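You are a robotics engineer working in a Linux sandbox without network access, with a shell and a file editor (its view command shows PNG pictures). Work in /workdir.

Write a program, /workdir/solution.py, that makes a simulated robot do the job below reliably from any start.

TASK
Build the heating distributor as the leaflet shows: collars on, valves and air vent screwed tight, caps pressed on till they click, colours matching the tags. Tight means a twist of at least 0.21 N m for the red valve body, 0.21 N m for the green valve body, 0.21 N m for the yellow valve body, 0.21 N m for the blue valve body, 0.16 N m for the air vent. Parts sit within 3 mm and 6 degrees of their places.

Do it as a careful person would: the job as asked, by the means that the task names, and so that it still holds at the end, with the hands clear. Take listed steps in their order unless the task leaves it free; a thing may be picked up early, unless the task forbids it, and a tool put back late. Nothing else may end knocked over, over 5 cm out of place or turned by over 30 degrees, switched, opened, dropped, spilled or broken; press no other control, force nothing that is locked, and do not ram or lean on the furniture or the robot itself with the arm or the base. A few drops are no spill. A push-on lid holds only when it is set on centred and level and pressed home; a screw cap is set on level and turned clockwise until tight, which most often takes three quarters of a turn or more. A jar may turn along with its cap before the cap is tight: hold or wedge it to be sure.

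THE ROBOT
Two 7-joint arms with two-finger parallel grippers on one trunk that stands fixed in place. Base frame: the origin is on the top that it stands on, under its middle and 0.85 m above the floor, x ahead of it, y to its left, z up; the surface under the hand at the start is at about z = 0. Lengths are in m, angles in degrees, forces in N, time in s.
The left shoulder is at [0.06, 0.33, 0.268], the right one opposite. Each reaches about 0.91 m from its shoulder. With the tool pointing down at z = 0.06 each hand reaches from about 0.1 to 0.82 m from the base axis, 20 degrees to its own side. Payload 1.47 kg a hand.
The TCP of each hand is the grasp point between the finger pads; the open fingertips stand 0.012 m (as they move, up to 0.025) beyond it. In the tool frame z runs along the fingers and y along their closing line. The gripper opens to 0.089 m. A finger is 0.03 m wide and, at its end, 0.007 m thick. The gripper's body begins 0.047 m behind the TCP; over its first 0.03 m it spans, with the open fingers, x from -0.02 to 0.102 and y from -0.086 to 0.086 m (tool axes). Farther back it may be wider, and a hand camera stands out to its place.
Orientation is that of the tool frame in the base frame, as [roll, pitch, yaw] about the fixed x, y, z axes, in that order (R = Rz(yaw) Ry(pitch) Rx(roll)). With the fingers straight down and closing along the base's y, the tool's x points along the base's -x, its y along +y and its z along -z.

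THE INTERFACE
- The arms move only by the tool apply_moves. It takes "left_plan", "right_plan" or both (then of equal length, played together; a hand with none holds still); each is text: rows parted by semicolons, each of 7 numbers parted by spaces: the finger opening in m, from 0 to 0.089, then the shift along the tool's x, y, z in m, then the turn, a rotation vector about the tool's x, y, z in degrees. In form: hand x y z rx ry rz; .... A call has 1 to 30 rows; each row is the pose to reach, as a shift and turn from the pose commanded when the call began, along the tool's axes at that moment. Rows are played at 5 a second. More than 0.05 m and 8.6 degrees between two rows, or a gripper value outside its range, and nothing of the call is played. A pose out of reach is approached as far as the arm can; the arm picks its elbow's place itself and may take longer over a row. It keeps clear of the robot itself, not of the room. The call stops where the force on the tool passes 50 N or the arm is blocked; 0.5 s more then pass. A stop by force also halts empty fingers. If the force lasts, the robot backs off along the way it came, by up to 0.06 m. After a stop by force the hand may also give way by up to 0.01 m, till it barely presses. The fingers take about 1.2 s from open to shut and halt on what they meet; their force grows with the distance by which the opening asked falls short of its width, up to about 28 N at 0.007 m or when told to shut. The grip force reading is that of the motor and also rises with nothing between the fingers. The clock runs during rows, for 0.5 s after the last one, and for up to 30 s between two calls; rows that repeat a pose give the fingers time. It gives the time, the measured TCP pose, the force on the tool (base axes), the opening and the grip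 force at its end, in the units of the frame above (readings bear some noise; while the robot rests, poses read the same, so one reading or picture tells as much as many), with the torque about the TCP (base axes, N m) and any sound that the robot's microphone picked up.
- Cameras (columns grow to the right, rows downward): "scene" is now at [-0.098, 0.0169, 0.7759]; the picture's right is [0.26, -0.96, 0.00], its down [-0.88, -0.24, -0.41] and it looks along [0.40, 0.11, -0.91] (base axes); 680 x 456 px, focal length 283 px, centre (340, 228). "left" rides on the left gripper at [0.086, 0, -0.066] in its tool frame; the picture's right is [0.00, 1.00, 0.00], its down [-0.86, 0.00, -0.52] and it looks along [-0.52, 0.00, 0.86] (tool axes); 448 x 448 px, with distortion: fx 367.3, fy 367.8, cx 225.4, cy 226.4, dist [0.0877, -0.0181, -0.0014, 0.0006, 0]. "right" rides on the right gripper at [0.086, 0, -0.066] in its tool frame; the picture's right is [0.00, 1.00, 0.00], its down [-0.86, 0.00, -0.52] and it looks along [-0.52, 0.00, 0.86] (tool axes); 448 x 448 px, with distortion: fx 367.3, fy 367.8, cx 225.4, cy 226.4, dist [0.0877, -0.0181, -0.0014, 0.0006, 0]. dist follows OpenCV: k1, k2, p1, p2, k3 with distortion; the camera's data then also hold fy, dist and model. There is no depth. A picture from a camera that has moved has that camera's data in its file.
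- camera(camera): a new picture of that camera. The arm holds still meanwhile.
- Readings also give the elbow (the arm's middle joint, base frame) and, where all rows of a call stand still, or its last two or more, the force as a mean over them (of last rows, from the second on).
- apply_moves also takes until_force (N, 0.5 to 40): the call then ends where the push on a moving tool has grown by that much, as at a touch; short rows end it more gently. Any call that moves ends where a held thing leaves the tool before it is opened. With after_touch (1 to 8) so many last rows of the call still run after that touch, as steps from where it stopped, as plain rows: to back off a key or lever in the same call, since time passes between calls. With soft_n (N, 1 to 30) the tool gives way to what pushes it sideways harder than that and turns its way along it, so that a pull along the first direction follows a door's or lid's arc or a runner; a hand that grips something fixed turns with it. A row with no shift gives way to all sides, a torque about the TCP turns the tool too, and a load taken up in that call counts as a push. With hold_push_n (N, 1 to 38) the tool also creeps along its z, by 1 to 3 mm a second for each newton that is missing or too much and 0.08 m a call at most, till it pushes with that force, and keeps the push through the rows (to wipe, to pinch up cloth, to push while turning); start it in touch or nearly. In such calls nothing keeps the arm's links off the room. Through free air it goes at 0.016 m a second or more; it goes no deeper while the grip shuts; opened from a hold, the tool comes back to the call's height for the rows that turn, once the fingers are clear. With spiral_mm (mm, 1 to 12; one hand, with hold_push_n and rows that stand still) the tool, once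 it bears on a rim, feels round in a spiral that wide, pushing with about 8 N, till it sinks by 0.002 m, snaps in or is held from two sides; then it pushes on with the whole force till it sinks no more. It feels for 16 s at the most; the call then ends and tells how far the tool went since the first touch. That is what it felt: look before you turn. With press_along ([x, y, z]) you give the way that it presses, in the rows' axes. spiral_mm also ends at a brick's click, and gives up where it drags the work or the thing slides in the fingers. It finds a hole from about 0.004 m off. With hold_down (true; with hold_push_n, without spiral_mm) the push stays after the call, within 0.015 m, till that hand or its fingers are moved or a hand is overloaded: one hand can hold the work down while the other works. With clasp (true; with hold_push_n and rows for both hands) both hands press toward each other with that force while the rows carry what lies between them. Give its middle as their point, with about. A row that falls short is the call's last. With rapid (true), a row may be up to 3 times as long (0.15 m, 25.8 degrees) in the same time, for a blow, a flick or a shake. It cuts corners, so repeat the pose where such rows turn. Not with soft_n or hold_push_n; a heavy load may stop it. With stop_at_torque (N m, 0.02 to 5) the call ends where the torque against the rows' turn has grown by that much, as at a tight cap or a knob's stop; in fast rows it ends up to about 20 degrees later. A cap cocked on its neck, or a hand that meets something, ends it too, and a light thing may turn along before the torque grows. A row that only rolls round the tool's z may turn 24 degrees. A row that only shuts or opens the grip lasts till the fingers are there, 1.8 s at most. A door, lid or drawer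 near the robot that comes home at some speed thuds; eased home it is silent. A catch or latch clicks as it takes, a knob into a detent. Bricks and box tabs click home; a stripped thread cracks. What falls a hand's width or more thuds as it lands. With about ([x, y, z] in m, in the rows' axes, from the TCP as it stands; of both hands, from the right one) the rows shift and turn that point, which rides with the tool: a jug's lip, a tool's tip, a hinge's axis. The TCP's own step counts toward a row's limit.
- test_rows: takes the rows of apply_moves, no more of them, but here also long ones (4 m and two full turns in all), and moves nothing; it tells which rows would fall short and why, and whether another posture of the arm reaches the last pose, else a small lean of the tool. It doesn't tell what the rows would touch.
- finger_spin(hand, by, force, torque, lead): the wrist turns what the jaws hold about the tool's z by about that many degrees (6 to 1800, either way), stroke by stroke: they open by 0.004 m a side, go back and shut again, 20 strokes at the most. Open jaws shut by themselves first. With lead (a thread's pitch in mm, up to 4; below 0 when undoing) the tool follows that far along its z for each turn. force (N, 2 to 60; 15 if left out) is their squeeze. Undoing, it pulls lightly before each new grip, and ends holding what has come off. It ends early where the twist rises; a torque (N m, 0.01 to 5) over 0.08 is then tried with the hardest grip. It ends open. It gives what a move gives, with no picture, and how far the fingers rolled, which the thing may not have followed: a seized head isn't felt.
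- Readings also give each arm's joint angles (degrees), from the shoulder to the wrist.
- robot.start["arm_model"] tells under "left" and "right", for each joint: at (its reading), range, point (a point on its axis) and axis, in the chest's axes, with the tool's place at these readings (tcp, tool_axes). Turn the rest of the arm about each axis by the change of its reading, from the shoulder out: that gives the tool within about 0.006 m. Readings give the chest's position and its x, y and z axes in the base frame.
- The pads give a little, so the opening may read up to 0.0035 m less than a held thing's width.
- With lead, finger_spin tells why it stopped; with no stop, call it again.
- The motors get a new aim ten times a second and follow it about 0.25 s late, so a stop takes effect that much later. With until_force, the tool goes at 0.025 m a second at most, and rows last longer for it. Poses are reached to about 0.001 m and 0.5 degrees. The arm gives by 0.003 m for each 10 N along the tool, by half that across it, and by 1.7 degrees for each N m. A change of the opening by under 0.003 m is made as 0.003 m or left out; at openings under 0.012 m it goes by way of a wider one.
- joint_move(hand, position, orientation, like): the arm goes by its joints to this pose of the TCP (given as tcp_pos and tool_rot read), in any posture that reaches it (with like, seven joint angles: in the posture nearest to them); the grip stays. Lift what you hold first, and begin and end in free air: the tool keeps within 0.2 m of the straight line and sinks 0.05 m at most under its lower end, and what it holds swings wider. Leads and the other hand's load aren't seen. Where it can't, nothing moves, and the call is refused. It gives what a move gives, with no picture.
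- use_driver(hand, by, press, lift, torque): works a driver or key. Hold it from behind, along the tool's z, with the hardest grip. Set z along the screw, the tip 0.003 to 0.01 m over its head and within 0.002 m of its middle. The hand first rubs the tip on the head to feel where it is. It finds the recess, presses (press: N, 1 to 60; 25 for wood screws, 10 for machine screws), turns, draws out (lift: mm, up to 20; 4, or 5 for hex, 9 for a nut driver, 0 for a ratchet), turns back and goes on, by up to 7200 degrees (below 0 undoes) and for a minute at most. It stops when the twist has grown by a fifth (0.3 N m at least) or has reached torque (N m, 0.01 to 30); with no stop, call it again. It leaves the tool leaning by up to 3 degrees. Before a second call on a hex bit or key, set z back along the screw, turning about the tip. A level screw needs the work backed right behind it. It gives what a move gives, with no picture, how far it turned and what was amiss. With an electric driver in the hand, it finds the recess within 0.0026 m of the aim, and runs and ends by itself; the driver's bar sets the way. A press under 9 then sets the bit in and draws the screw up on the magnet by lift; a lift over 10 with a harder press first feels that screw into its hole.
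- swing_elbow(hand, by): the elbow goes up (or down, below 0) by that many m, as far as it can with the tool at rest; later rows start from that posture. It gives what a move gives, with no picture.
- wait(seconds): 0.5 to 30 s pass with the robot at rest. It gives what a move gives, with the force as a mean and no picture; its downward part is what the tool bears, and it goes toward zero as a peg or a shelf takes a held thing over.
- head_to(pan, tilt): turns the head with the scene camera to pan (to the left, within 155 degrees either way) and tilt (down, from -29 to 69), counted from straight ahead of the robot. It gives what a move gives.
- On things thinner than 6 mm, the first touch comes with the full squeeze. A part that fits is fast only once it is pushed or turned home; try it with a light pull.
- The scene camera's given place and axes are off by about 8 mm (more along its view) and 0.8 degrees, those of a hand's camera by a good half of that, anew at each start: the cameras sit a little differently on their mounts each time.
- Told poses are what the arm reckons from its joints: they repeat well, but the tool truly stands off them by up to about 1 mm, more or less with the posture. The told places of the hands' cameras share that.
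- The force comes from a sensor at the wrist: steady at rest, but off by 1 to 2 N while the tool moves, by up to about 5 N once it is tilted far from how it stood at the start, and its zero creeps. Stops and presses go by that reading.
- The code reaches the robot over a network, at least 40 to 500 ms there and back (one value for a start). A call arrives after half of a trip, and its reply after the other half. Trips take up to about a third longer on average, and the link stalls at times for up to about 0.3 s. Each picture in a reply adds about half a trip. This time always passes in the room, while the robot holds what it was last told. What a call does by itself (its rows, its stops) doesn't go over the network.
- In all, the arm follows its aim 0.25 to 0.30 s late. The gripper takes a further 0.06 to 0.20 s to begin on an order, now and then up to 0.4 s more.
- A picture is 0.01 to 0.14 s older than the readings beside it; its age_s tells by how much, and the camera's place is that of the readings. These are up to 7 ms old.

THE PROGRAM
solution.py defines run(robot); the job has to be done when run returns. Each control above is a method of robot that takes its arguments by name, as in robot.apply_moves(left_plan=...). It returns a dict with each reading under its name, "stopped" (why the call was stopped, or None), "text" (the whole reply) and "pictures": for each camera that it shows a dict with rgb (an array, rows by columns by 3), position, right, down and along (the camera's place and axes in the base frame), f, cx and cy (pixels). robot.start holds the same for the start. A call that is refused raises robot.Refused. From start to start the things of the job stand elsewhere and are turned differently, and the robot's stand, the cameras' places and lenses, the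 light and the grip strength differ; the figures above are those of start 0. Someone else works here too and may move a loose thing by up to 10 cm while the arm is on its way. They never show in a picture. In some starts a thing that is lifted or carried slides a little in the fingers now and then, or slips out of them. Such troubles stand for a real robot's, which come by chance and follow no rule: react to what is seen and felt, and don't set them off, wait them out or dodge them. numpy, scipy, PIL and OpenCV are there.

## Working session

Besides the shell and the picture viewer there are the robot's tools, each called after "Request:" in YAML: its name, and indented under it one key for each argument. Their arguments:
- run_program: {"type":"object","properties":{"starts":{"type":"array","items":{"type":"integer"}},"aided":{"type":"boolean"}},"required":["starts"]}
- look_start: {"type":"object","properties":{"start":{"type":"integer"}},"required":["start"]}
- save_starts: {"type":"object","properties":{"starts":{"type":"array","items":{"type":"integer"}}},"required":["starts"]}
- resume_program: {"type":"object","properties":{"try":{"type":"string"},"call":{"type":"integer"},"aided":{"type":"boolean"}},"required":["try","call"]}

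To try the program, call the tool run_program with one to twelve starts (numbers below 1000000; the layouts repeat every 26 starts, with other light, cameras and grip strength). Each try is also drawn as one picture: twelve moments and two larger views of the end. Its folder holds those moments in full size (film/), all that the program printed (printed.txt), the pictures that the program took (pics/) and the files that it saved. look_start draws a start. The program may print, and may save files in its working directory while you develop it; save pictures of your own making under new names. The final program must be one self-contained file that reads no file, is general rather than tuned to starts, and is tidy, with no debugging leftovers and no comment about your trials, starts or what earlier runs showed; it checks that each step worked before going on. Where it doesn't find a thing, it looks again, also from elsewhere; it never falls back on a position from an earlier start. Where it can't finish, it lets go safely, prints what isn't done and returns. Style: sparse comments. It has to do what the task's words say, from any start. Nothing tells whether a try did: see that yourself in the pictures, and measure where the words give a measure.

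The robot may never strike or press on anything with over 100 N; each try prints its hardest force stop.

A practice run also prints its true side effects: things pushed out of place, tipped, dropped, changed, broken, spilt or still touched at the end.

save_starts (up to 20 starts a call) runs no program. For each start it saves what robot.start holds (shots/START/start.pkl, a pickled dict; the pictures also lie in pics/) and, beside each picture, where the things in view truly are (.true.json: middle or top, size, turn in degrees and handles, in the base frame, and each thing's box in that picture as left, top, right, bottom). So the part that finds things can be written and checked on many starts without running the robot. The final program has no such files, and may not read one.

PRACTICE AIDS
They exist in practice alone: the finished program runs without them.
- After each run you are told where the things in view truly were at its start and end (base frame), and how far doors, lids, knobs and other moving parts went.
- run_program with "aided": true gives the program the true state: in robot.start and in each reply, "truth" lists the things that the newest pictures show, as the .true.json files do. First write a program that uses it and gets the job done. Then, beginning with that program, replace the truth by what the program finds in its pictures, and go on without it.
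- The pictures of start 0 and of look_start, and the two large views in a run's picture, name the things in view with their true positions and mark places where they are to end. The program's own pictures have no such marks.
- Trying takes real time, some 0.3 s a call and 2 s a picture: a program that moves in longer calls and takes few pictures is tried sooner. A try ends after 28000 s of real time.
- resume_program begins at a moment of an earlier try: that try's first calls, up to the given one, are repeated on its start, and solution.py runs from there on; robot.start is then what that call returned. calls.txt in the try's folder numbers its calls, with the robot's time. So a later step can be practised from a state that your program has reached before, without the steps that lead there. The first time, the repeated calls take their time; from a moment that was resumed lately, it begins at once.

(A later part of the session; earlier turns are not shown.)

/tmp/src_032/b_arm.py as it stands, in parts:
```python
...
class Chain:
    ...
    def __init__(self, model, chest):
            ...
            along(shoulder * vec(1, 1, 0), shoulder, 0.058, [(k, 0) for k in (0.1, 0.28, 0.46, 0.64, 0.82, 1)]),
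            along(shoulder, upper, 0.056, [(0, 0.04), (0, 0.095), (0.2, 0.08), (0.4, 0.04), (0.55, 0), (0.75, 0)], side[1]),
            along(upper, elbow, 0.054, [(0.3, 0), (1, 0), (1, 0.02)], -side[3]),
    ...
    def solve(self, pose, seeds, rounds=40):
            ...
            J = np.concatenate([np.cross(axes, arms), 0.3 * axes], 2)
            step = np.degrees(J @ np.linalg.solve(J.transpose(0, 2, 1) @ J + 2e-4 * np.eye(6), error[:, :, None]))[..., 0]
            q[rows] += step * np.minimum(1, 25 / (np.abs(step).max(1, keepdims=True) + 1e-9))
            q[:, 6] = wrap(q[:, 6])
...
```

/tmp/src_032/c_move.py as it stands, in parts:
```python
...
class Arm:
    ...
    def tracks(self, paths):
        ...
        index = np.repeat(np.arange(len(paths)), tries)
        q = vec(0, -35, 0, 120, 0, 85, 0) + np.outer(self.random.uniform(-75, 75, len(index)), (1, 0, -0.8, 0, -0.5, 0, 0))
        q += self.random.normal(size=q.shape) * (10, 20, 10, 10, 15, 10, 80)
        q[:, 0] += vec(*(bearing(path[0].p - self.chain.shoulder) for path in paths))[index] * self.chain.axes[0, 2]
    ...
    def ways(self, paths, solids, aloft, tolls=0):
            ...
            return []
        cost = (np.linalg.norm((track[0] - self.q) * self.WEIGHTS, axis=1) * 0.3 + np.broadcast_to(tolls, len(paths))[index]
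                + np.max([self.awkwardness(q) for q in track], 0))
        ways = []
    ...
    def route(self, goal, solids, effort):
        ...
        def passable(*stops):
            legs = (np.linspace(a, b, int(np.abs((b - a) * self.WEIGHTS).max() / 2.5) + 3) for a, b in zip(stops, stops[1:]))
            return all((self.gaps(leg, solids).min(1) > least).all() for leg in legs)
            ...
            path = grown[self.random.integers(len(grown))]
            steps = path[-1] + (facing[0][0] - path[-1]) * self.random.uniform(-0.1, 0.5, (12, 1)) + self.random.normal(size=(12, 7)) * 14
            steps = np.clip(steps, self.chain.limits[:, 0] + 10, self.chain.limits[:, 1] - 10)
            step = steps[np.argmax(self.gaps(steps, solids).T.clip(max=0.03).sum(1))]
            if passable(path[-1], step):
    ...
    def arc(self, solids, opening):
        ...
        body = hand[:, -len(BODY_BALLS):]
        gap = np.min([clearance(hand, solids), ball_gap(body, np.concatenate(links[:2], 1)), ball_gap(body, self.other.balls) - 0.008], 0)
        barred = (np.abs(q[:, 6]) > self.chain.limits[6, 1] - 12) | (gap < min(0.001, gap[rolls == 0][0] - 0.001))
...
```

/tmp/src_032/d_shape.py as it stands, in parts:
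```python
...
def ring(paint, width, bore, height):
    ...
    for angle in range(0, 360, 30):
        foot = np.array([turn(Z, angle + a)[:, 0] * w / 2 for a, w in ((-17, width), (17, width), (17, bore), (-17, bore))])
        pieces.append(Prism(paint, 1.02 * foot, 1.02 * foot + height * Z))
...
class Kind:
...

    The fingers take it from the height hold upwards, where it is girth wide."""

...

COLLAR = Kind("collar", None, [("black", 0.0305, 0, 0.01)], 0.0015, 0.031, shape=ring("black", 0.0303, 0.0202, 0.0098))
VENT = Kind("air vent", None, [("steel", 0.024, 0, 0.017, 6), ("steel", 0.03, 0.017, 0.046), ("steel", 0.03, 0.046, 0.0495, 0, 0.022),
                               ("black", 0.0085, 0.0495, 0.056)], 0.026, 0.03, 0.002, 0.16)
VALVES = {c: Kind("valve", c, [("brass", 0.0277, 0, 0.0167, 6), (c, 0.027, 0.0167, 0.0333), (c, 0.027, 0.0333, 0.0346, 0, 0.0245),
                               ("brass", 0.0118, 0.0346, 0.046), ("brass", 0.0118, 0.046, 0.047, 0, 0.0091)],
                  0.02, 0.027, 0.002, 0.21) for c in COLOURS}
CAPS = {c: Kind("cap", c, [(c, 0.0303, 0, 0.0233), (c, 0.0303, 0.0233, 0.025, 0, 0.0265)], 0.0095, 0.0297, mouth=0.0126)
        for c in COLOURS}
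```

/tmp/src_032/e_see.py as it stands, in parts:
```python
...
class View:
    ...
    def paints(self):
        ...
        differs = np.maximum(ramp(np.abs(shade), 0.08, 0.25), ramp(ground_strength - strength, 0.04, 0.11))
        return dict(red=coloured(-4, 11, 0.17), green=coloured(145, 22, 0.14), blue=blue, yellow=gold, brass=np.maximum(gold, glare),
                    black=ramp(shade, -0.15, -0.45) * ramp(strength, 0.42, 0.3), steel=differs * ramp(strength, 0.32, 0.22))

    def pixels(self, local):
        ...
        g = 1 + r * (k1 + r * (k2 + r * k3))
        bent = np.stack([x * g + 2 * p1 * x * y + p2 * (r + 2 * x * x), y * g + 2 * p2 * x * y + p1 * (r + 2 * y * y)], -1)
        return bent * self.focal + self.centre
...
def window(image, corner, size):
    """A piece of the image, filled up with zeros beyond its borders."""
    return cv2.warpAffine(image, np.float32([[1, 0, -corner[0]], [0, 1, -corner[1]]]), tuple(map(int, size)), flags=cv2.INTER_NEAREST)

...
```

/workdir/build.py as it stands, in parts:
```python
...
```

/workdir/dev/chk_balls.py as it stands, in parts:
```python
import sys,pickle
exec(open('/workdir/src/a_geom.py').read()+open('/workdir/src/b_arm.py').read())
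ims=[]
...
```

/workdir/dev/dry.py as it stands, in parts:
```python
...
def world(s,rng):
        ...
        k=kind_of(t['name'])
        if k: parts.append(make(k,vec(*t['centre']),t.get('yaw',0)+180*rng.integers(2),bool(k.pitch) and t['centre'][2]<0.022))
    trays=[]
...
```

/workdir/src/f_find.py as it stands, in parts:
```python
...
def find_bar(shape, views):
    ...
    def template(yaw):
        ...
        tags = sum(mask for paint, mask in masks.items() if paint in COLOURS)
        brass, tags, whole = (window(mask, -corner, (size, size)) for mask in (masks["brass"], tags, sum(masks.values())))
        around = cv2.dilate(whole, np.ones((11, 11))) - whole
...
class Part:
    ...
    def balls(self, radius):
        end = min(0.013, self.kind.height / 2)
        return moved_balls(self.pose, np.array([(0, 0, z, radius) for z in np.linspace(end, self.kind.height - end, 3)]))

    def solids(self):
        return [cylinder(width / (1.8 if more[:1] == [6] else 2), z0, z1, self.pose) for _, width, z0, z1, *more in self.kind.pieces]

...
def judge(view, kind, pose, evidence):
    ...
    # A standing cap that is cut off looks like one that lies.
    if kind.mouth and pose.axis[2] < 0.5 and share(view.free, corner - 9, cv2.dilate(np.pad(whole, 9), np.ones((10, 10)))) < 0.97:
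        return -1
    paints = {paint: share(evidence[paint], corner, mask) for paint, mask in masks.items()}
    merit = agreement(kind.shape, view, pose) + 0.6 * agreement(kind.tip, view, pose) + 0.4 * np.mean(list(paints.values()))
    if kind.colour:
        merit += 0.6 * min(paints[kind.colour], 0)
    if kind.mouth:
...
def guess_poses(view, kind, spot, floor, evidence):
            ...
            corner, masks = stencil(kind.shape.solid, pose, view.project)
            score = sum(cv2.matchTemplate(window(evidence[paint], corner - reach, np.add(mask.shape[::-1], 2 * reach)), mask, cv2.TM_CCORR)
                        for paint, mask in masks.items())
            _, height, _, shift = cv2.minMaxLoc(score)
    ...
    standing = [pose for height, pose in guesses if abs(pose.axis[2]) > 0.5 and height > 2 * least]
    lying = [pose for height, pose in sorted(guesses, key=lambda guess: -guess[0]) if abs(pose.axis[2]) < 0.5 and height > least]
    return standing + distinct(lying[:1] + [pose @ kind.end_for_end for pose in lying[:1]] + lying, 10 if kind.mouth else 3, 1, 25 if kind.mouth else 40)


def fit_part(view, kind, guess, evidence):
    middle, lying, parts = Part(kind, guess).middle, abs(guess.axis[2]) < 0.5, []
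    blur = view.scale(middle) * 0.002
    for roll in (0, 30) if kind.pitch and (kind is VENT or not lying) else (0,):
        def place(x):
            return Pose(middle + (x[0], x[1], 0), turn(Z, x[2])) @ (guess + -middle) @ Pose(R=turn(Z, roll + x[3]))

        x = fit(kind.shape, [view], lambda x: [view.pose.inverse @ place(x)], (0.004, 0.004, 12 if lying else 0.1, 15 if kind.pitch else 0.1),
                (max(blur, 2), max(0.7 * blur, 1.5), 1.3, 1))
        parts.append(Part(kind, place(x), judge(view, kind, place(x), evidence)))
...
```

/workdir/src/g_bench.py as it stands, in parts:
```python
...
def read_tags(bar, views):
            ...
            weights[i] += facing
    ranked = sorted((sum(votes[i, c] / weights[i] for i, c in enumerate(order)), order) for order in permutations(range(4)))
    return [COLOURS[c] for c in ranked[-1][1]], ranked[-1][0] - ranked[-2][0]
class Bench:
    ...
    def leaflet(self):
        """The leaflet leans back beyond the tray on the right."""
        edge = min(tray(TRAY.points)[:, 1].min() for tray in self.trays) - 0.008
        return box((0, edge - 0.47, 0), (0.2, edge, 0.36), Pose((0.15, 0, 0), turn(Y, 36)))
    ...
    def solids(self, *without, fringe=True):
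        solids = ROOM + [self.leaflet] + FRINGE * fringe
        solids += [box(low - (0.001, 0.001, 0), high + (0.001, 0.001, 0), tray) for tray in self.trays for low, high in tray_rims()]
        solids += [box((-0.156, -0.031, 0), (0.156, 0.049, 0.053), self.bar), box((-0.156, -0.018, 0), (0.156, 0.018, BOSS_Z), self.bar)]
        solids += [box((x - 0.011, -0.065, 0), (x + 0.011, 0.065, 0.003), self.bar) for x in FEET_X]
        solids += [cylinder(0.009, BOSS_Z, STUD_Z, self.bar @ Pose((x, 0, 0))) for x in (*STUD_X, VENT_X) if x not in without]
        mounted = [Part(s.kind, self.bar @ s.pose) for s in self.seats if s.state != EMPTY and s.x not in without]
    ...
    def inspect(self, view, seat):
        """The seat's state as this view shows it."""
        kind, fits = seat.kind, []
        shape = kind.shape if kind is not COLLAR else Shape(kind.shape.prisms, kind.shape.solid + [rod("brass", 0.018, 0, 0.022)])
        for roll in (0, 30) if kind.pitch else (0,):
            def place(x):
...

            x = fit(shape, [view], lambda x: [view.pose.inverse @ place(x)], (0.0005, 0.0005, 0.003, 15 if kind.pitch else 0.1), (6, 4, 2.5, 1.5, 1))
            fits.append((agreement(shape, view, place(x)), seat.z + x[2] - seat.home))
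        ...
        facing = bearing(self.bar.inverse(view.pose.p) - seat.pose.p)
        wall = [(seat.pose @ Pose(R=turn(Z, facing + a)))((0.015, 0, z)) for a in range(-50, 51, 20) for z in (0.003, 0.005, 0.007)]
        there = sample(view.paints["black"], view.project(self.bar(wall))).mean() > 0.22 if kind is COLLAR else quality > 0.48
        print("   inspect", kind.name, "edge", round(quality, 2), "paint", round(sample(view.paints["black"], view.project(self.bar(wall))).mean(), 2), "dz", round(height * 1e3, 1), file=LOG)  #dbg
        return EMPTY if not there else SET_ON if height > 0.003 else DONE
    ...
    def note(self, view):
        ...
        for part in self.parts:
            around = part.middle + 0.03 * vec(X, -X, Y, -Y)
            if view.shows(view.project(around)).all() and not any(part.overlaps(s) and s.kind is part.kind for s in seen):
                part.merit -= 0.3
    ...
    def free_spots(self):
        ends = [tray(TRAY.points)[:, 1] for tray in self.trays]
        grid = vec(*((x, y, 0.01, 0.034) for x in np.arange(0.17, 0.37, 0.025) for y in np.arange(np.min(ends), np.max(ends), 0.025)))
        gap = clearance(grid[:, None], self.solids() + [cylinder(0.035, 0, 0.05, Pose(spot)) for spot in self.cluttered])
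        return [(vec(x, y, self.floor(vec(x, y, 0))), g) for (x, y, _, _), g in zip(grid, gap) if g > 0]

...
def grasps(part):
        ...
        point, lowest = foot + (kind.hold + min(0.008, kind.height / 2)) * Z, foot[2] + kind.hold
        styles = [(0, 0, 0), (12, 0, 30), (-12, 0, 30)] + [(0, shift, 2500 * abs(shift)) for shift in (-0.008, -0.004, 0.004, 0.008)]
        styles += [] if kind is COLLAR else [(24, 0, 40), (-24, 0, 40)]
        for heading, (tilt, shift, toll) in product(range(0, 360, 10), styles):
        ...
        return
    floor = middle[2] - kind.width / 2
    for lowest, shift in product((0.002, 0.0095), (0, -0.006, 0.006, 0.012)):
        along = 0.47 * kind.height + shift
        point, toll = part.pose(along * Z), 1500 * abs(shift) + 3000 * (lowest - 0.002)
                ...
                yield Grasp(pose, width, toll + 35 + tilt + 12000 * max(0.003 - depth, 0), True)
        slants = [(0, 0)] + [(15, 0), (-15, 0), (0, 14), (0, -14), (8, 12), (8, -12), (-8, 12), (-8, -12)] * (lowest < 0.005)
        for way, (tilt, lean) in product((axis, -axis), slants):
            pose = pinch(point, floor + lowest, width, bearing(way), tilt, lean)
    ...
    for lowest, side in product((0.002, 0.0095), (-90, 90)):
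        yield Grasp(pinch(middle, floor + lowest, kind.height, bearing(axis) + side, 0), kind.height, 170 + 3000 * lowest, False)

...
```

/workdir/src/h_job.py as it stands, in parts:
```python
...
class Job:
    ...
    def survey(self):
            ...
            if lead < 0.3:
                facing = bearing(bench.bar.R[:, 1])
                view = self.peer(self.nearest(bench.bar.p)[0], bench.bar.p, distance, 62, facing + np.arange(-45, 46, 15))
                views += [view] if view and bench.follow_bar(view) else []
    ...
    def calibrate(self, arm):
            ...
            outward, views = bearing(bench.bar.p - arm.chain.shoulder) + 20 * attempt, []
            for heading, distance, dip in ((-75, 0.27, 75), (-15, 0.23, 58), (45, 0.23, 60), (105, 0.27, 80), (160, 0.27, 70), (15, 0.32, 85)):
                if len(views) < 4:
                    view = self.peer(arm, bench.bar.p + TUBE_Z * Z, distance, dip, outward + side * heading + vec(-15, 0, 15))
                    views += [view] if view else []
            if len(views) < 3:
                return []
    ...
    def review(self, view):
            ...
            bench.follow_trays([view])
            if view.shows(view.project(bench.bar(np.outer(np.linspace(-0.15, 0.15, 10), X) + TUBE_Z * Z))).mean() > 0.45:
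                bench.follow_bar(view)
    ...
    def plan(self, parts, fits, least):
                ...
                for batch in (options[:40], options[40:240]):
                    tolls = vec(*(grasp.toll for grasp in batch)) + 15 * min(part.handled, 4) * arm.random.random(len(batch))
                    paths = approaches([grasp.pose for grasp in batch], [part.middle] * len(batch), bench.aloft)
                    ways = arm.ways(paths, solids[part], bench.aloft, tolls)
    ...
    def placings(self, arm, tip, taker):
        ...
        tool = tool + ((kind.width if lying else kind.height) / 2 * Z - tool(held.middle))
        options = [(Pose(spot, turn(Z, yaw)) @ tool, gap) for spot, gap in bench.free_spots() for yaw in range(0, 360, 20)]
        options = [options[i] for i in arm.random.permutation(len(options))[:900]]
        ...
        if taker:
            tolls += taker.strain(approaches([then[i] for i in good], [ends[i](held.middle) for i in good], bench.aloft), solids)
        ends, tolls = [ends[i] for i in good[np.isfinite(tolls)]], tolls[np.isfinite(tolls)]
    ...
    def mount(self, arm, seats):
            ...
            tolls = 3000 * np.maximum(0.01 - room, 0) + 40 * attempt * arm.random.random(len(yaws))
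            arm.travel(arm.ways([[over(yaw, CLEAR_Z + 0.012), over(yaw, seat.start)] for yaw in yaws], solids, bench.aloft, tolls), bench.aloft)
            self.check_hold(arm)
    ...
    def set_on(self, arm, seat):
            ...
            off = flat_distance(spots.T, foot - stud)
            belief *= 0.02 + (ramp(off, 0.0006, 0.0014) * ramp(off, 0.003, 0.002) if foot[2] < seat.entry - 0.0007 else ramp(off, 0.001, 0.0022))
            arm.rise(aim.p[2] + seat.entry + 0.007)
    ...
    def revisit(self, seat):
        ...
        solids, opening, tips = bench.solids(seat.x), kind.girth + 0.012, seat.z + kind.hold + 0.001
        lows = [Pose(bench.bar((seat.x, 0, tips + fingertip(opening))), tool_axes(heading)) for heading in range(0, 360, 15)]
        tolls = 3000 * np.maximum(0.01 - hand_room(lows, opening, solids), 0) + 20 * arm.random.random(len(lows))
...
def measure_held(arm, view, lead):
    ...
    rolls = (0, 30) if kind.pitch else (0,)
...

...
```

```bash
cd /workdir && cp -r src /tmp/src_pre_tidy && python3 - <<'EOF'
exec(open('/workdir/dev/sub.py').read())
def brk(f,a,b,indent):
    """break the line between a and b"""
    sub(f,a+' '+b,a+'\n'+' '*indent+b)
brk('b_arm.py','along(shoulder, upper, 0.056,','[(0, 0.04), (0, 0.095)',18)
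sub('b_arm.py','''            step = np.degrees(J @ np.linalg.solve(J.transpose(0, 2, 1) @ J + 2e-4 * np.eye(6), error[:, :, None]))[..., 0]
''','''            damped = J.transpose(0, 2, 1) @ J + 2e-4 * np.eye(6)
            step = np.degrees(J @ np.linalg.solve(damped, error[:, :, None]))[..., 0]
''')
sub('c_move.py','''        q = vec(0, -35, 0, 120, 0, 85, 0) + np.outer(self.random.uniform(-75, 75, len(index)), (1, 0, -0.8, 0, -0.5, 0, 0))
''','''        swivel = self.random.uniform(-75, 75, len(index))
        q = vec(0, -35, 0, 120, 0, 85, 0) + np.outer(swivel, (1, 0, -0.8, 0, -0.5, 0, 0))
''')
sub('c_move.py','''axis=1) * 0.3 + np.broadcast_to(tolls, len(paths))[index]
                + np.max(''','''axis=1) * 0.3
                + np.broadcast_to(tolls, len(paths))[index] + np.max(''')
brk('c_move.py','/ 2.5) + 3)','for a, b in zip(stops, stops[1:]))',20)
sub('c_move.py','''self.random.uniform(-0.1, 0.5, (12, 1)) + self.random.normal(size=(12, 7)) * 14
''','''self.random.uniform(-0.1, 0.5, (12, 1))
            steps += self.random.normal(size=(12, 7)) * 14
''')
brk('c_move.py','ball_gap(body, np.concatenate(links[:2], 1)),','ball_gap(body, self.other.balls)',22)
brk('d_shape.py','[:, 0] * w / 2','for a, w in ((-17',25)
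between('d_shape.py','COLLAR = Kind(',None,'''COLLAR = Kind("collar", None, [("black", 0.0305, 0, 0.01)], 0.0015, 0.031, shape=ring("black", 0.0303, 0.0202, 0.0098))
VENT = Kind("air vent", None, [("steel", 0.024, 0, 0.017, 6), ("steel", 0.03, 0.017, 0.046),
                               ("steel", 0.03, 0.046, 0.0495, 0, 0.022), ("black", 0.0085, 0.0495, 0.056)],
            hold=0.026, girth=0.03, pitch=0.002, tight=0.16)
VALVES = {c: Kind("valve", c, [("brass", 0.0277, 0, 0.0167, 6), (c, 0.027, 0.0167, 0.0333),
                               (c, 0.027, 0.0333, 0.0346, 0, 0.0245), ("brass", 0.0118, 0.0346, 0.046),
                               ("brass", 0.0118, 0.046, 0.047, 0, 0.0091)],
                  hold=0.02, girth=0.027, pitch=0.002, tight=0.21) for c in COLOURS}
CAPS = {c: Kind("cap", c, [(c, 0.0303, 0, 0.0233), (c, 0.0303, 0.0233, 0.025, 0, 0.0265)],
                hold=0.0095, girth=0.0297, mouth=0.0126) for c in COLOURS}
''')
sub('d_shape.py','''    The fingers take it from the height hold upwards, where it is girth wide."""''','''    A piece is paint, width, from and to which height, and maybe its number of flats and its width at the top.
    The fingers take the part from the height hold upwards, where it is girth wide."""''')
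sub('e_see.py','''blue=blue, yellow=gold, brass=np.maximum(gold, glare),
                    black=ramp(shade, -0.15, -0.45) * ramp(strength, 0.42, 0.3), steel=differs''','''blue=blue, yellow=gold,
                    brass=np.maximum(gold, glare), black=ramp(shade, -0.15, -0.45) * ramp(strength, 0.42, 0.3),
                    steel=differs''')
brk('e_see.py','p2 * (r + 2 * x * x),','y * g + 2 * p2',25)
sub('e_see.py','''    return cv2.warpAffine(image, np.float32([[1, 0, -corner[0]], [0, 1, -corner[1]]]), tuple(map(int, size)), flags=cv2.INTER_NEAREST)''','''    shift = np.float32([[1, 0, -corner[0]], [0, 1, -corner[1]]])
    return cv2.warpAffine(image, shift, tuple(map(int, size)), flags=cv2.INTER_NEAREST)''')
brk('f_find.py','(window(mask, -corner, (size, size))','for mask in (masks["brass"]',30)
sub('f_find.py','''        return moved_balls(self.pose, np.array([(0, 0, z, radius) for z in np.linspace(end, self.kind.height - end, 3)]))''','''        return moved_balls(self.pose, vec(*((0, 0, z, radius) for z in np.linspace(end, self.kind.height - end, 3))))''')
brk('f_find.py','z0, z1, self.pose)','for _, width, z0, z1, *more in self.kind.pieces]',16)
sub('f_find.py','''    if kind.mouth and pose.axis[2] < 0.5 and share(view.free, corner - 9, cv2.dilate(np.pad(whole, 9), np.ones((10, 10)))) < 0.97:
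        return -1
''','''    if kind.mouth and pose.axis[2] < 0.5:
        if share(view.free, corner - 9, cv2.dilate(np.pad(whole, 9), np.ones((10, 10)))) < 0.97:
            return -1
''')
sub('f_find.py','''agreement(kind.tip, view, pose) + 0.4 * np.mean(list(paints.values()))
''','''agreement(kind.tip, view, pose)
    merit += 0.4 * np.mean(list(paints.values()))
''')
sub('f_find.py','''            score = sum(cv2.matchTemplate(window(evidence[paint], corner - reach, np.add(mask.shape[::-1], 2 * reach)), mask, cv2.TM_CCORR)
                        for paint, mask in masks.items())''','''            score = sum(cv2.matchTemplate(window(evidence[paint], corner - reach, np.add(mask.shape[::-1], 2 * reach)),
                                          mask, cv2.TM_CCORR) for paint, mask in masks.items())''')
sub('f_find.py','''    lying = [pose for height, pose in sorted(guesses, key=lambda guess: -guess[0]) if abs(pose.axis[2]) < 0.5 and height > least]
    return standing + distinct(lying[:1] + [pose @ kind.end_for_end for pose in lying[:1]] + lying, 10 if kind.mouth else 3, 1, 25 if kind.mouth else 40)
''','''    guesses.sort(key=lambda guess: -guess[0])
    lying = [pose for height, pose in guesses if abs(pose.axis[2]) < 0.5 and height > least]
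    lying[1:1] = [pose @ kind.end_for_end for pose in lying[:1]]
    return standing + (distinct(lying, 10, 1, 25) if kind.mouth else distinct(lying, 3, 1, 40))
''')
sub('f_find.py','''        x = fit(kind.shape, [view], lambda x: [view.pose.inverse @ place(x)], (0.004, 0.004, 12 if lying else 0.1, 15 if kind.pitch else 0.1),
                (max(blur, 2), max(0.7 * blur, 1.5), 1.3, 1))''','''        x = fit(kind.shape, [view], lambda x: [view.pose.inverse @ place(x)], spread, blurs)''')
sub('f_find.py','''    blur = view.scale(middle) * 0.002
''','''    blur = view.scale(middle) * 0.002
    blurs = (max(blur, 2), max(0.7 * blur, 1.5), 1.3, 1)
    spread = (0.004, 0.004, 12 if lying else 0.1, 15 if kind.pitch else 0.1)
''')
brk('g_bench.py','for i, c in enumerate(order)), order)','for order in permutations',20)
brk('g_bench.py','high + (0.001, 0.001, 0), tray)','for tray in self.trays',19)
brk('g_bench.py','(0.156, 0.049, 0.053), self.bar),','box((-0.156, -0.018',19)
brk('g_bench.py','self.bar @ Pose((x, 0, 0)))','for x in (*STUD_X, VENT_X)',19)
sub('g_bench.py','''        kind, fits = seat.kind, []
        shape = kind.shape if kind is not COLLAR else Shape(kind.shape.prisms, kind.shape.solid + [rod("brass", 0.018, 0, 0.022)])
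''','''        kind, shape, fits = seat.kind, seat.kind.shape, []
        if kind is COLLAR:
            shape = Shape(shape.prisms, shape.solid + [rod("brass", 0.018, 0, 0.022)])
        spread = (0.0005, 0.0005, 0.003, 15 if kind.pitch else 0.1)
''')
sub('g_bench.py','place(x)], (0.0005, 0.0005, 0.003, 15 if kind.pitch else 0.1), (6, 4','place(x)], spread, (6, 4')
brk('g_bench.py','((0.015, 0, z))','for a in range(-50',16)
sub('g_bench.py','''        there = sample(view.paints["black"], view.project(self.bar(wall))).mean() > 0.22 if kind is COLLAR else quality > 0.48
''','''        black = sample(view.paints["black"], view.project(self.bar(wall))).mean()
        there = black > 0.22 if kind is COLLAR else quality > 0.48
''')
sub('g_bench.py','''            around = part.middle + 0.03 * vec(X, -X, Y, -Y)
            if view.shows(view.project(around)).all() and not any(''','''            in_view = view.shows(view.project(part.middle + 0.03 * vec(X, -X, Y, -Y))).all()
            if in_view and not any(''')
sub('g_bench.py','''        grid = vec(*((x, y, 0.01, 0.034) for x in np.arange(0.17, 0.37, 0.025) for y in np.arange(np.min(ends), np.max(ends), 0.025)))
        gap = clearance(grid[:, None], self.solids() + [cylinder(0.035, 0, 0.05, Pose(spot)) for spot in self.cluttered])
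''','''        grid = vec(*product(np.arange(0.17, 0.37, 0.025), np.arange(np.min(ends), np.max(ends), 0.025), [0.01], [0.034]))
        clutter = [cylinder(0.035, 0, 0.05, Pose(spot)) for spot in self.cluttered]
        gap = clearance(grid[:, None], self.solids() + clutter)
'''.replace('''        grid = vec(*product(np.arange(0.17, 0.37, 0.025), np.arange(np.min(ends), np.max(ends), 0.025), [0.01], [0.034]))
''','''        xs, ys = np.arange(0.17, 0.37, 0.025), np.arange(np.min(ends), np.max(ends), 0.025)
        grid = vec(*product(xs, ys, [0.01], [0.034]))
'''))
sub('g_bench.py','''(-12, 0, 30)] + [(0, shift, 2500''','''(-12, 0, 30)]
        styles += [(0, shift, 2500''')
sub('g_bench.py','''        slants = [(0, 0)] + [(15, 0), (-15, 0), (0, 14), (0, -14), (8, 12), (8, -12), (-8, 12), (-8, -12)] * (lowest < 0.005)
        for way, (tilt, lean) in product((axis, -axis), slants):''','''        for way, (tilt, lean) in product((axis, -axis), slants if lowest < 0.005 else slants[:1]):''')
sub('g_bench.py','''    floor = middle[2] - kind.width / 2
''','''    floor = middle[2] - kind.width / 2
    slants = [(0, 0), (15, 0), (-15, 0), (0, 14), (0, -14), *product((8, -8), (12, -12))]
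''')
sub('g_bench.py','''        yield Grasp(pinch(middle, floor + lowest, kind.height, bearing(axis) + side, 0), kind.height, 170 + 3000 * lowest, False)''','''        by_ends = pinch(middle, floor + lowest, kind.height, bearing(axis) + side, 0)
        yield Grasp(by_ends, kind.height, 170 + 3000 * lowest, False)''')
sub('h_job.py','''                facing = bearing(bench.bar.R[:, 1])
                view = self.peer(self.nearest(bench.bar.p)[0], bench.bar.p, distance, 62, facing + np.arange(-45, 46, 15))''','''                headings = bearing(bench.bar.R[:, 1]) + np.arange(-45, 46, 15)
                view = self.peer(self.nearest(bench.bar.p)[0], bench.bar.p, distance, 62, headings)''')
sub('h_job.py','''(45, 0.23, 60), (105, 0.27, 80), (160, 0.27, 70), (15, 0.32, 85)):
                if len(views) < 4:
                    view = self.peer(arm, bench.bar.p + TUBE_Z * Z, distance, dip, outward + side * heading + vec(-15, 0, 15))''','''(45, 0.23, 60),
                                           (105, 0.27, 80), (160, 0.27, 70), (15, 0.32, 85)):
                if len(views) < 4:
                    headings = outward + side * heading + vec(-15, 0, 15)
                    view = self.peer(arm, bench.bar.p + TUBE_Z * Z, distance, dip, headings)''')
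sub('h_job.py','''            if view.shows(view.project(bench.bar(np.outer(np.linspace(-0.15, 0.15, 10), X) + TUBE_Z * Z))).mean() > 0.45:''','''            tube = bench.bar(np.outer(np.linspace(-0.15, 0.15, 10), X) + TUBE_Z * Z)
            if view.shows(view.project(tube)).mean() > 0.45:''')
sub('h_job.py','''for grasp in batch)) + 15 * min(part.handled, 4) * arm.random.random(len(batch))''','''for grasp in batch))
                    tolls += 15 * min(part.handled, 4) * arm.random.random(len(batch))''')
brk('h_job.py','turn(Z, yaw)) @ tool, gap)','for spot, gap in bench.free_spots()',19)
sub('h_job.py','''            tolls += taker.strain(approaches([then[i] for i in good], [ends[i](held.middle) for i in good], bench.aloft), solids)''','''            paths = approaches([then[i] for i in good], [ends[i](held.middle) for i in good], bench.aloft)
            tolls += taker.strain(paths, solids)''')
sub('h_job.py','''            arm.travel(arm.ways([[over(yaw, CLEAR_Z + 0.012), over(yaw, seat.start)] for yaw in yaws], solids, bench.aloft, tolls), bench.aloft)''','''            paths = [[over(yaw, CLEAR_Z + 0.012), over(yaw, seat.start)] for yaw in yaws]
            arm.travel(arm.ways(paths, solids, bench.aloft, tolls), bench.aloft)''')
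sub('h_job.py','''            belief *= 0.02 + (ramp(off, 0.0006, 0.0014) * ramp(off, 0.003, 0.002) if foot[2] < seat.entry - 0.0007 else ramp(off, 0.001, 0.0022))''','''            if foot[2] < seat.entry - 0.0007:
                belief *= 0.02 + ramp(off, 0.0006, 0.0014) * ramp(off, 0.003, 0.002)
            else:
                belief *= 0.02 + ramp(off, 0.001, 0.0022)''')
sub('h_job.py','''        lows = [Pose(bench.bar((seat.x, 0, tips + fingertip(opening))), tool_axes(heading)) for heading in range(0, 360, 15)]''','''        point = bench.bar((seat.x, 0, tips + fingertip(opening)))
        lows = [Pose(point, tool_axes(heading)) for heading in range(0, 360, 15)]''')
sub('h_job.py','''    """Finds how the part sits between the fingers, and tells whether that is clear; a slip has to fit better by lead."""''','''    """Finds how the part sits between the fingers, and tells whether that is clear.

    A slip is believed only where it fits the picture better by lead."""''')
sub('h_job.py','''    for (slip, spread), roll in product(((0, (0.0015, 0.0006, 1)), (0, (0.003, 0.003, 5)), (0.005, (0.003, 0.003, 5))), rolls):
        def place(x):
            return Pose(middle + (x[0], x[1], x[2] + slip), turn(Y, x[3])) @ (held.pose + -middle) @ Pose(R=turn(Z, roll + x[4]))

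        x = fit(kind.shape, [view], lambda x: [local @ place(x)], (spread[0], 0.001, *spread[1:], 15 if kind.pitch else 0.1), (7, 5, 3, 2, 1.3, 1))
''','''    narrow, wide = (0.0015, 0.001, 0.0006, 1), (0.003, 0.001, 0.003, 5)
    for (slip, spread), roll in product(((0, narrow), (0, wide), (0.005, wide)), rolls):
        def place(x):
            about_middle = Pose(middle + (x[0], x[1], x[2] + slip), turn(Y, x[3]))
            return about_middle @ (held.pose + -middle) @ Pose(R=turn(Z, roll + x[4]))

        x = fit(kind.shape, [view], lambda x: [local @ place(x)], (*spread, 15 if kind.pitch else 0.1),
                (7, 5, 3, 2, 1.3, 1))
''')
sub('h_job.py','''    undone = [seat.kind.name for seat in job.bench.seats if seat.state != DONE]
    print("Not done: " + ", ".join(undone or ["everything"]) if undone or not job.bench.seats else "The distributor is built.")''','''    seats = job.bench.seats
    undone = [seat.kind.name for seat in seats if seat.state != DONE] if seats else ["everything"]
    print("Not done: " + ", ".join(undone) if undone else "The distributor is built.")''')
EOF
python3 build.py final; awk 'length>120{print FNR": "$0}' solution.py; grep -n "fits.append((agreement(kind.shape, view, arm.pose" -A8 src/h_job.py | cut -c1-170
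python3 - <<'EOF'
import ast,re,collections
s=open('/workdir/solution.py').read(); t=ast.parse(s)
names=collections.Counter(re.findall(r'[A-Za-z_]\w*',s))
for n in ast.walk(t):
    if isinstance(n,(ast.FunctionDef,ast.ClassDef)) and names[n.name]<2 and not n.name.startswith('__'): print('unused def',n.name)
    if isinstance(n,ast.Name) and isinstance(n.ctx,ast.Store) and names[n.id]<2: print('unused',n.id)
    if isinstance(n,ast.Attribute) and isinstance(n.ctx,ast.Store) and names[n.attr]<2: print('unused attr',n.attr)
for f in ast.walk(t):
    if isinstance(f,ast.FunctionDef):
        st={n.id for n in ast.walk(f) if isinstance(n,ast.Name) and isinstance(n.ctx,ast.Store)}|{a.arg for a in f.args.args}
        ld={n.id for n in ast.walk(f) if isinstance(n,ast.Name) and isinstance(n.ctx,ast.Load)}
        if st-ld-{'_','self'}: print(f.name,st-ld-{'_','self'})
EOF
```

```text
2006 lines
582:        fits.append((agreement(kind.shape, view, arm.pose @ place(x)), place(x), x + (0, 0, slip, 0, roll)))
583-    steady, slipped = (max(some, key=lambda entry: entry[0]) for some in (fits[:len(rolls)], fits[len(rolls):]))
584-    moved = abs(slipped[2][2]) > 0.002 or abs(slipped[2][3]) > 3
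585-    quality, pose, _ = slipped if moved and slipped[0] > steady[0] + lead else steady
586-    print("   held", kind.name, [(round(f[0], 2), (f[2] * vec(1e3, 1e3, 1e3, 1, 1)).round(1).tolist()) for f in (steady, slipped)], "SLIP" if pose is slipped[1] else 
587-    if quality > 0.3:
588-        held.pose = pose
589-    return quality > 0.3
590-
```

```bash
cd /workdir && export OMP_NUM_THREADS=1 OPENBLAS_NUM_THREADS=1 && cat > /tmp/t23.py <<'EOF'
exec(open('/workdir/dev/lib.py').read())
old={}; exec(open('/tmp/sol_before_tidy.py').read(),old)
new={}; exec(open('/workdir/solution.py').read(),new)
worst=0;n=0
for run in ('032_start50','032_start47','030_start36'):
    for m in metas(run)[12::5]:
        if not m['seats']: continue
        v0=view_of(run,m); res=[]
        for g in (old,new):
            mount=g['Mount'](); mount.fix=g['Pose'](*m['fix']); mount.measured=m['measured']
            v=g['View'](dict(m['pic'],rgb=v0.rgb),mount); v.free=v0.free.copy()
            b=g['Bench'](); P=g['Pose']; b.bar=P(*m['bar']); b.trays=[P(*t) for t in m['trays']]; b.tags=[x.split()[0] for x,*_ in m['seats'][4:8]]; b.seats=g['leaflet_seats'](b.tags)
            for s,(_,x,z,st) in zip(b.seats,m['seats']): s.z,s.state=z,st
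            r=[]
            if m['held']:
                KK={k.name:k for k in (g['COLLAR'],g['VENT'],*g['VALVES'].values(),*g['CAPS'].values())}
                class A: held=g['Part'](KK[m['held'][0]],P(*m['held'][1])); pose=P(*m['tool'])
                r+=[g['measure_held'](A,v,0.03),*A.held.pose.p]
            elif m['who']=='verify':
                r+=[b.inspect(v,s) for s in b.seats if s.state]
            else:
                for p in b.note(v): r+=[*p.middle,p.merit]
            r+=[len(b.free_spots())]
            res.append(np.array(r,float))
        n+=1; worst=max(worst,np.abs(res[0]-res[1]).max() if len(res[0])==len(res[1]) else 9)
print(n,'views, worst difference',worst)
EOF
python3 /tmp/t23.py; sed -i "s/t.get('yaw',0)+180\*rng.integers(2)/t.get('yaw',0)+90*(k is VENT)+180*rng.integers(2)/" dev/dry.py; timeout 500 python3 dev/dry.py 22 12 15 24 19 0 13 20 | cut -c1-200
```

```text
33 views, worst difference 0
22 ok ['left', 'right'] cpu 39 moves 329 puts 8 arcs [(310, 310), (320, 320), (320, 320), (310, 310), (310, 310)] [] 
12 ok ['left', 'right'] cpu 47 moves 374 puts 11 arcs [(320, 320), (320, 320), (320, 320), (320, 320), (150, 150)] [] 
15 ok ['left', 'right'] cpu 34 moves 288 puts 4 arcs [(320, 320), (310, 310), (310, 320), (310, 310), (180, 180)] [] 
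24 ok ['left', 'right'] cpu 38 moves 310 puts 6 arcs [(320, 320), (320, 320), (310, 310), (310, 310), (310, 310)] [] 
19 ok ['left', 'right'] cpu 41 moves 349 puts 9 arcs [(310, 310), (310, 310), (310, 310), (310, 310), (180, 180)] [] 
0 ok ['left', 'right'] cpu 35 moves 290 puts 5 arcs [(310, 310), (310, 310), (320, 320), (310, 320), (190, 190)] [] 
13 ok ['left'] cpu 26 moves 262 puts 3 arcs [(320, 320), (320, 310), (310, 310), (310, 310), (320, 320)] [] 
20 ok ['left', 'right'] cpu 47 moves 348 puts 7 arcs [(320, 320), (310, 310), (320, 320), (320, 320), (210, 210)] [] 
```

```bash
cd /workdir && python3 build.py final && cp solution.py /tmp/final_1.py && cp -r src /tmp/src_final_1 && grep -c "dbg\|LOG\|open(" solution.py; python3 -c "
import random
s=[random.SystemRandom().randrange(1000,1000000) for _ in range(12)]; print(s,[x%26 for x in s])"
```

```text
2006 lines
0
[803106, 454390, 454069, 454888, 508770, 283884, 159916, 674764, 17316, 388508, 920310, 35887] [18, 14, 5, 18, 2, 16, 16, 12, 0, 16, 14, 7]
```

Request:
run_program:
  starts: [803106,454390,454069,454888,508770,283884,159916,674764,17316,388508,920310,35887]

```text
start 803106: the program ran to its end; ended at 1427 s after 668 calls; force stops 0; side effects: none; picture: runs/034_start803106/film.png
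truly, at the start (base frame, m): distributor bar middle [0.258, 0.04, 0.044], turned -33.0 degrees; seal collar middle [0.266, 0.511, 0.009], turned -102.0 degrees; seal collar middle [0.309, 0.32, 0.009], turned -129.0 degrees; seal collar middle [0.226, 0.393, 0.009], turned 174.0 degrees; seal collar middle [0.235, 0.318, 0.009], turned 83.0 degrees; red valve body middle [0.336, 0.371, 0.028], turned -90.0 degrees; red valve cap middle [0.27, -0.324, 0.017], turned 4.0 degrees; green valve body middle [0.352, 0.489, 0.018], turned 29.0 degrees; green valve cap middle [0.216, -0.356, 0.017], turned 167.0 degrees; yellow valve body middle [0.366, 0.307, 0.018], turned -95.0 degrees; yellow valve cap middle [0.323, -0.358, 0.017], turned 101.0 degrees; blue valve body middle [0.322, 0.425, 0.018], turned -105.0 degrees; blue valve cap middle [0.311, -0.21, 0.017], turned 128.0 degrees; air vent middle [0.215, -0.209, 0.019], turned -48.0 degrees; rice cooker cook button middle [0.49, 0.379, 0.075], slid to -0.0 (shut 0.0, open 0.003); canister lever middle [0.429, -0.063, 0.062], turned to 0.0 degrees (shut 0.0, open 45.0)
truly, at the end (base frame, m): distributor bar middle [0.257, 0.04, 0.044], turned -33.0 degrees; seal collar middle [0.178, 0.091, 0.071], turned 104.0 degrees; seal collar middle [0.225, 0.06, 0.071], turned 154.0 degrees; seal collar middle [0.324, -0.003, 0.071], turned -69.0 degrees; seal collar middle [0.276, 0.028, 0.071], turned 150.0 degrees; red valve body middle [0.178, 0.092, 0.099], turned -112.0 degrees; red valve cap middle [0.178, 0.092, 0.123], turned 28.0 degrees; green valve body middle [0.226, 0.061, 0.099], turned 54.0 degrees; green valve cap middle [0.226, 0.061, 0.123], turned 86.0 degrees; yellow valve body middle [0.275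, 0.029, 0.099], turned -7.0 degrees; yellow valve cap middle [0.275, 0.029, 0.123], turned 174.0 degrees; blue valve body middle [0.324, -0.003, 0.099], turned -171.0 degrees; blue valve cap middle [0.324, -0.003, 0.123], turned 140.0 degrees; air vent middle [0.367, -0.031, 0.094], turned 126.0 degrees; leaflet middle [0.235, -0.685, 0.133], turned -89.0 degrees; rice cooker cancel button middle [0.49, 0.451, 0.075], slid to -0.0 (shut 0.0, open 0.003)
truly, parts that move: rice cooker cook button slides from 0 (shut) to 3 (open) mm: -0 at the start, -0 to -0 on the way, -0 at the end; canister lever turns from 0 (shut) to 45 (open) degrees: 0 at the start, 0 to 0 on the way, 0 at the end; rice cooker cancel button slides from 0 (shut) to 3 (open) mm: -0 at the start, -0 to -0 on the way, -0 at the end; camping stove knob turns from 0 (shut) to 150 (open) degrees: 0 at the start, 0 to 0 on the way, 0 at the end; kitchen scale tare button slides from 0 (shut) to 2 (open) mm: -0 at the start, -0 to -0 on the way, -0 at the end; rice cooker lid turns from 0 (shut) to 92 (open) degrees: -0 at the start, -0 to -0 on the way, -0 at the end
the air vent is not where it was; trying again
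the air vent is not where it was; trying again
the air vent is not where it was; trying again
the air vent was not gripped; trying again
the air vent is not where it was; trying again
the air vent is not where it was; trying again
The distributor is built.

start 454390: the program ran to its end; ended at 1356 s after 700 calls; force stops 0; side effects: none; picture: runs/034_start454390/film.png
truly, at the start (base frame, m): distributor bar middle [0.217, -0.041, 0.044], turned 61.0 degrees; seal collar middle [0.262, 0.399, 0.009], turned -90.0 degrees; seal collar middle [0.258, 0.244, 0.009], turned 80.0 degrees; seal collar middle [0.204, 0.281, 0.009], turned 29.0 degrees; seal collar middle [0.252, 0.171, 0.009], turned -47.0 degrees; red valve body middle [0.343, 0.24, 0.018], turned -86.0 degrees; red valve cap middle [0.243, -0.368, 0.017], turned 33.0 degrees; green valve body middle [0.336, 0.374, 0.018], turned -129.0 degrees; green valve cap middle [0.23, -0.516, 0.017], turned -24.0 degrees; yellow valve body middle [0.212, 0.39, 0.018], turned 73.0 degrees; yellow valve cap middle [0.29, -0.295, 0.017], turned -111.0 degrees; blue valve body middle [0.314, 0.328, 0.028], turned -93.0 degrees; blue valve cap middle [0.32, -0.449, 0.017], turned -23.0 degrees; air vent middle [0.296, -0.391, 0.019], turned -92.0 degrees; camping stove knob middle [0.435, -0.22, 0.05], turned to 0.0 degrees (shut 0.0, open 150.0); canister lever middle [0.429, -0.163, 0.062], turned to 0.0 degrees (shut 0.0, open 45.0)
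truly, at the end (base frame, m): distributor bar middle [0.215, -0.039, 0.044], turned 61.0 degrees; seal collar middle [0.197, -0.071, 0.071], turned -47.0 degrees; seal collar middle [0.225, -0.02, 0.071], turned -109.0 degrees; seal collar middle [0.253, 0.03, 0.071], turned -93.0 degrees; red valve body middle [0.169, -0.122, 0.099], turned 132.0 degrees; red valve cap middle [0.169, -0.122, 0.123], turned 35.0 degrees; green valve body middle [0.197, -0.072, 0.099], turned 58.0 degrees; green valve cap middle [0.197, -0.072, 0.123], turned -98.0 degrees; yellow valve body middle [0.225, -0.021, 0.099], turned -147.0 degrees; yellow valve cap middle [0.225, -0.021, 0.123], turned -95.0 degrees; blue valve body middle [0.253, 0.03, 0.099], turned -109.0 degrees; blue valve cap middle [0.253, 0.03, 0.123], turned 22.0 degrees; air vent middle [0.278, 0.075, 0.094], turned -142.0 degrees; leaflet middle [0.277, -0.788, 0.133], turned -92.0 degrees; noodle block middle [0.52, -0.63, 0.041], turned -80.0 degrees; noodle bowl middle [0.52, -0.63, 0.038], turned -161.0 degrees
truly, parts that move: camping stove knob turns from 0 (shut) to 150 (open) degrees: 0 at the start, 0 to 0 on the way, 0 at the end; canister lever turns from 0 (shut) to 45 (open) degrees: 0 at the start, 0 to 0 on the way, 0 at the end; kitchen scale tare button slides from 0 (shut) to 2 (open) mm: -0 at the start, -0 to -0 on the way, -0 at the end; rice cooker cook button slides from 0 (shut) to 3 (open) mm: -0 at the start, -0 to -0 on the way, -0 at the end; rice cooker cancel button slides from 0 (shut) to 3 (open) mm: -0 at the start, -0 to -0 on the way, -0 at the end; lid lock handle turns from 0 (shut) to 90 (open) degrees: 0 at the start, 0 to 0 on the way, 0 at the end; rice cooker lid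 turns from 0 (shut) to 92 (open) degrees: -0 at the start, -0 to -0 on the way, -0 at the end
the right hand was stopped as it rose; trying again
the left hand was stopped as it rose; trying again
The distributor is built.

start 454069: the program ran to its end; ended at 1228 s after 618 calls; force stops 0; side effects: none; picture: runs/034_start454069/film.png
truly, at the start (base frame, m): distributor bar middle [0.224, 0.055, 0.044], turned 128.0 degrees; seal collar middle [0.256, 0.438, 0.009], turned -90.0 degrees; seal collar middle [0.287, 0.353, 0.009], turned 87.0 degrees; seal collar middle [0.256, 0.304, 0.009], turned -90.0 degrees; red valve body middle [0.335, 0.389, 0.018], turned -85.0 degrees; red valve cap middle [0.278, -0.321, 0.017], turned -1.0 degrees; green valve body middle [0.364, 0.516, 0.018], turned -103.0 degrees; green valve cap middle [0.265, -0.442, 0.017], turned -171.0 degrees; yellow valve body middle [0.336, 0.304, 0.028], turned -90.0 degrees; yellow valve cap middle [0.231, -0.392, 0.017], turned 56.0 degrees; blue valve body middle [0.336, 0.438, 0.028], turned -90.0 degrees; blue valve cap middle [0.327, -0.189, 0.017], turned 120.0 degrees; air vent middle [0.359, -0.336, 0.019], turned 124.0 degrees; rice cooker cook button middle [0.49, 0.379, 0.075], slid to -0.0 (shut 0.0, open 0.003); canister lever middle [0.429, -0.063, 0.062], turned to 0.0 degrees (shut 0.0, open 45.0); noodle pot middle [0.58, 0.065, 0.151], turned -90.0 degrees
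truly, at the end (base frame, m): distributor bar middle [0.223, 0.055, 0.044], turned 128.0 degrees; seal collar middle [0.174, 0.117, 0.071], turned 146.0 degrees; seal collar middle [0.21, 0.071, 0.071], turned 143.0 degrees; red valve body middle [0.282, -0.019, 0.099], turned 46.0 degrees; red valve cap middle [0.282, -0.019, 0.123], turned 52.0 degrees; green valve body middle [0.246, 0.026, 0.099], turned 53.0 degrees; green valve cap middle [0.246, 0.026, 0.123], turned -23.0 degrees; yellow valve body middle [0.21, 0.072, 0.099], turned -144.0 degrees; yellow valve cap middle [0.21, 0.072, 0.123], turned 4.0 degrees; blue valve body middle [0.174, 0.117, 0.099], turned -130.0 degrees; blue valve cap middle [0.174, 0.117, 0.123], turned 143.0 degrees; air vent middle [0.142, 0.158, 0.094], turned 76.0 degrees; leaflet middle [0.296, -0.682, 0.133], turned -90.0 degrees; rice cooker cancel button middle [0.49, 0.451, 0.075], slid to -0.0 (shut 0.0, open 0.003); noodle block middle [0.52, -0.53, 0.041], turned -80.0 degrees; noodle bowl middle [0.52, -0.53, 0.038], turned -161.0 degrees
truly, parts that move: rice cooker cook button slides from 0 (shut) to 3 (open) mm: -0 at the start, -0 to -0 on the way, -0 at the end; canister lever turns from 0 (shut) to 45 (open) degrees: 0 at the start, 0 to 0 on the way, 0 at the end; camping stove knob turns from 0 (shut) to 150 (open) degrees: 0 at the start, 0 to 0 on the way, 0 at the end; rice cooker cancel button slides from 0 (shut) to 3 (open) mm: -0 at the start, -0 to -0 on the way, -0 at the end; kitchen scale tare button slides from 0 (shut) to 2 (open) mm: -0 at the start, -0 to -0 on the way, -0 at the end; canister cover turns from 0 (shut) to 88 (open) degrees: -0 at the start, -0 to -0 on the way, -0 at the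 end; rice cooker lid turns from 0 (shut) to 92 (open) degrees: -0 at the start, -0 to -0 on the way, -0 at the end
the yellow valve slipped out of the fingers; trying again
the yellow valve is not where it was; trying again
The distributor is built.

start 454888: the program ran to its end; ended at 1553 s after 707 calls; force stops 0; side effects: none; picture: runs/034_start454888/film.png
truly, at the start (base frame, m): distributor bar middle [0.258, 0.04, 0.044], turned -33.0 degrees; seal collar middle [0.266, 0.511, 0.009], turned -102.0 degrees; seal collar middle [0.309, 0.32, 0.009], turned -129.0 degrees; seal collar middle [0.226, 0.393, 0.009], turned 174.0 degrees; seal collar middle [0.235, 0.318, 0.009], turned 83.0 degrees; red valve body middle [0.336, 0.371, 0.028], turned -90.0 degrees; red valve cap middle [0.27, -0.324, 0.017], turned 4.0 degrees; green valve body middle [0.352, 0.489, 0.018], turned 29.0 degrees; green valve cap middle [0.216, -0.356, 0.017], turned 167.0 degrees; yellow valve body middle [0.366, 0.307, 0.018], turned -95.0 degrees; yellow valve cap middle [0.323, -0.358, 0.017], turned 101.0 degrees; blue valve body middle [0.322, 0.425, 0.018], turned -105.0 degrees; blue valve cap middle [0.311, -0.21, 0.017], turned 128.0 degrees; air vent middle [0.215, -0.209, 0.019], turned -48.0 degrees; rice cooker cook button middle [0.49, 0.379, 0.075], slid to -0.0 (shut 0.0, open 0.003); noodle pot middle [0.58, 0.065, 0.151], turned -90.0 degrees
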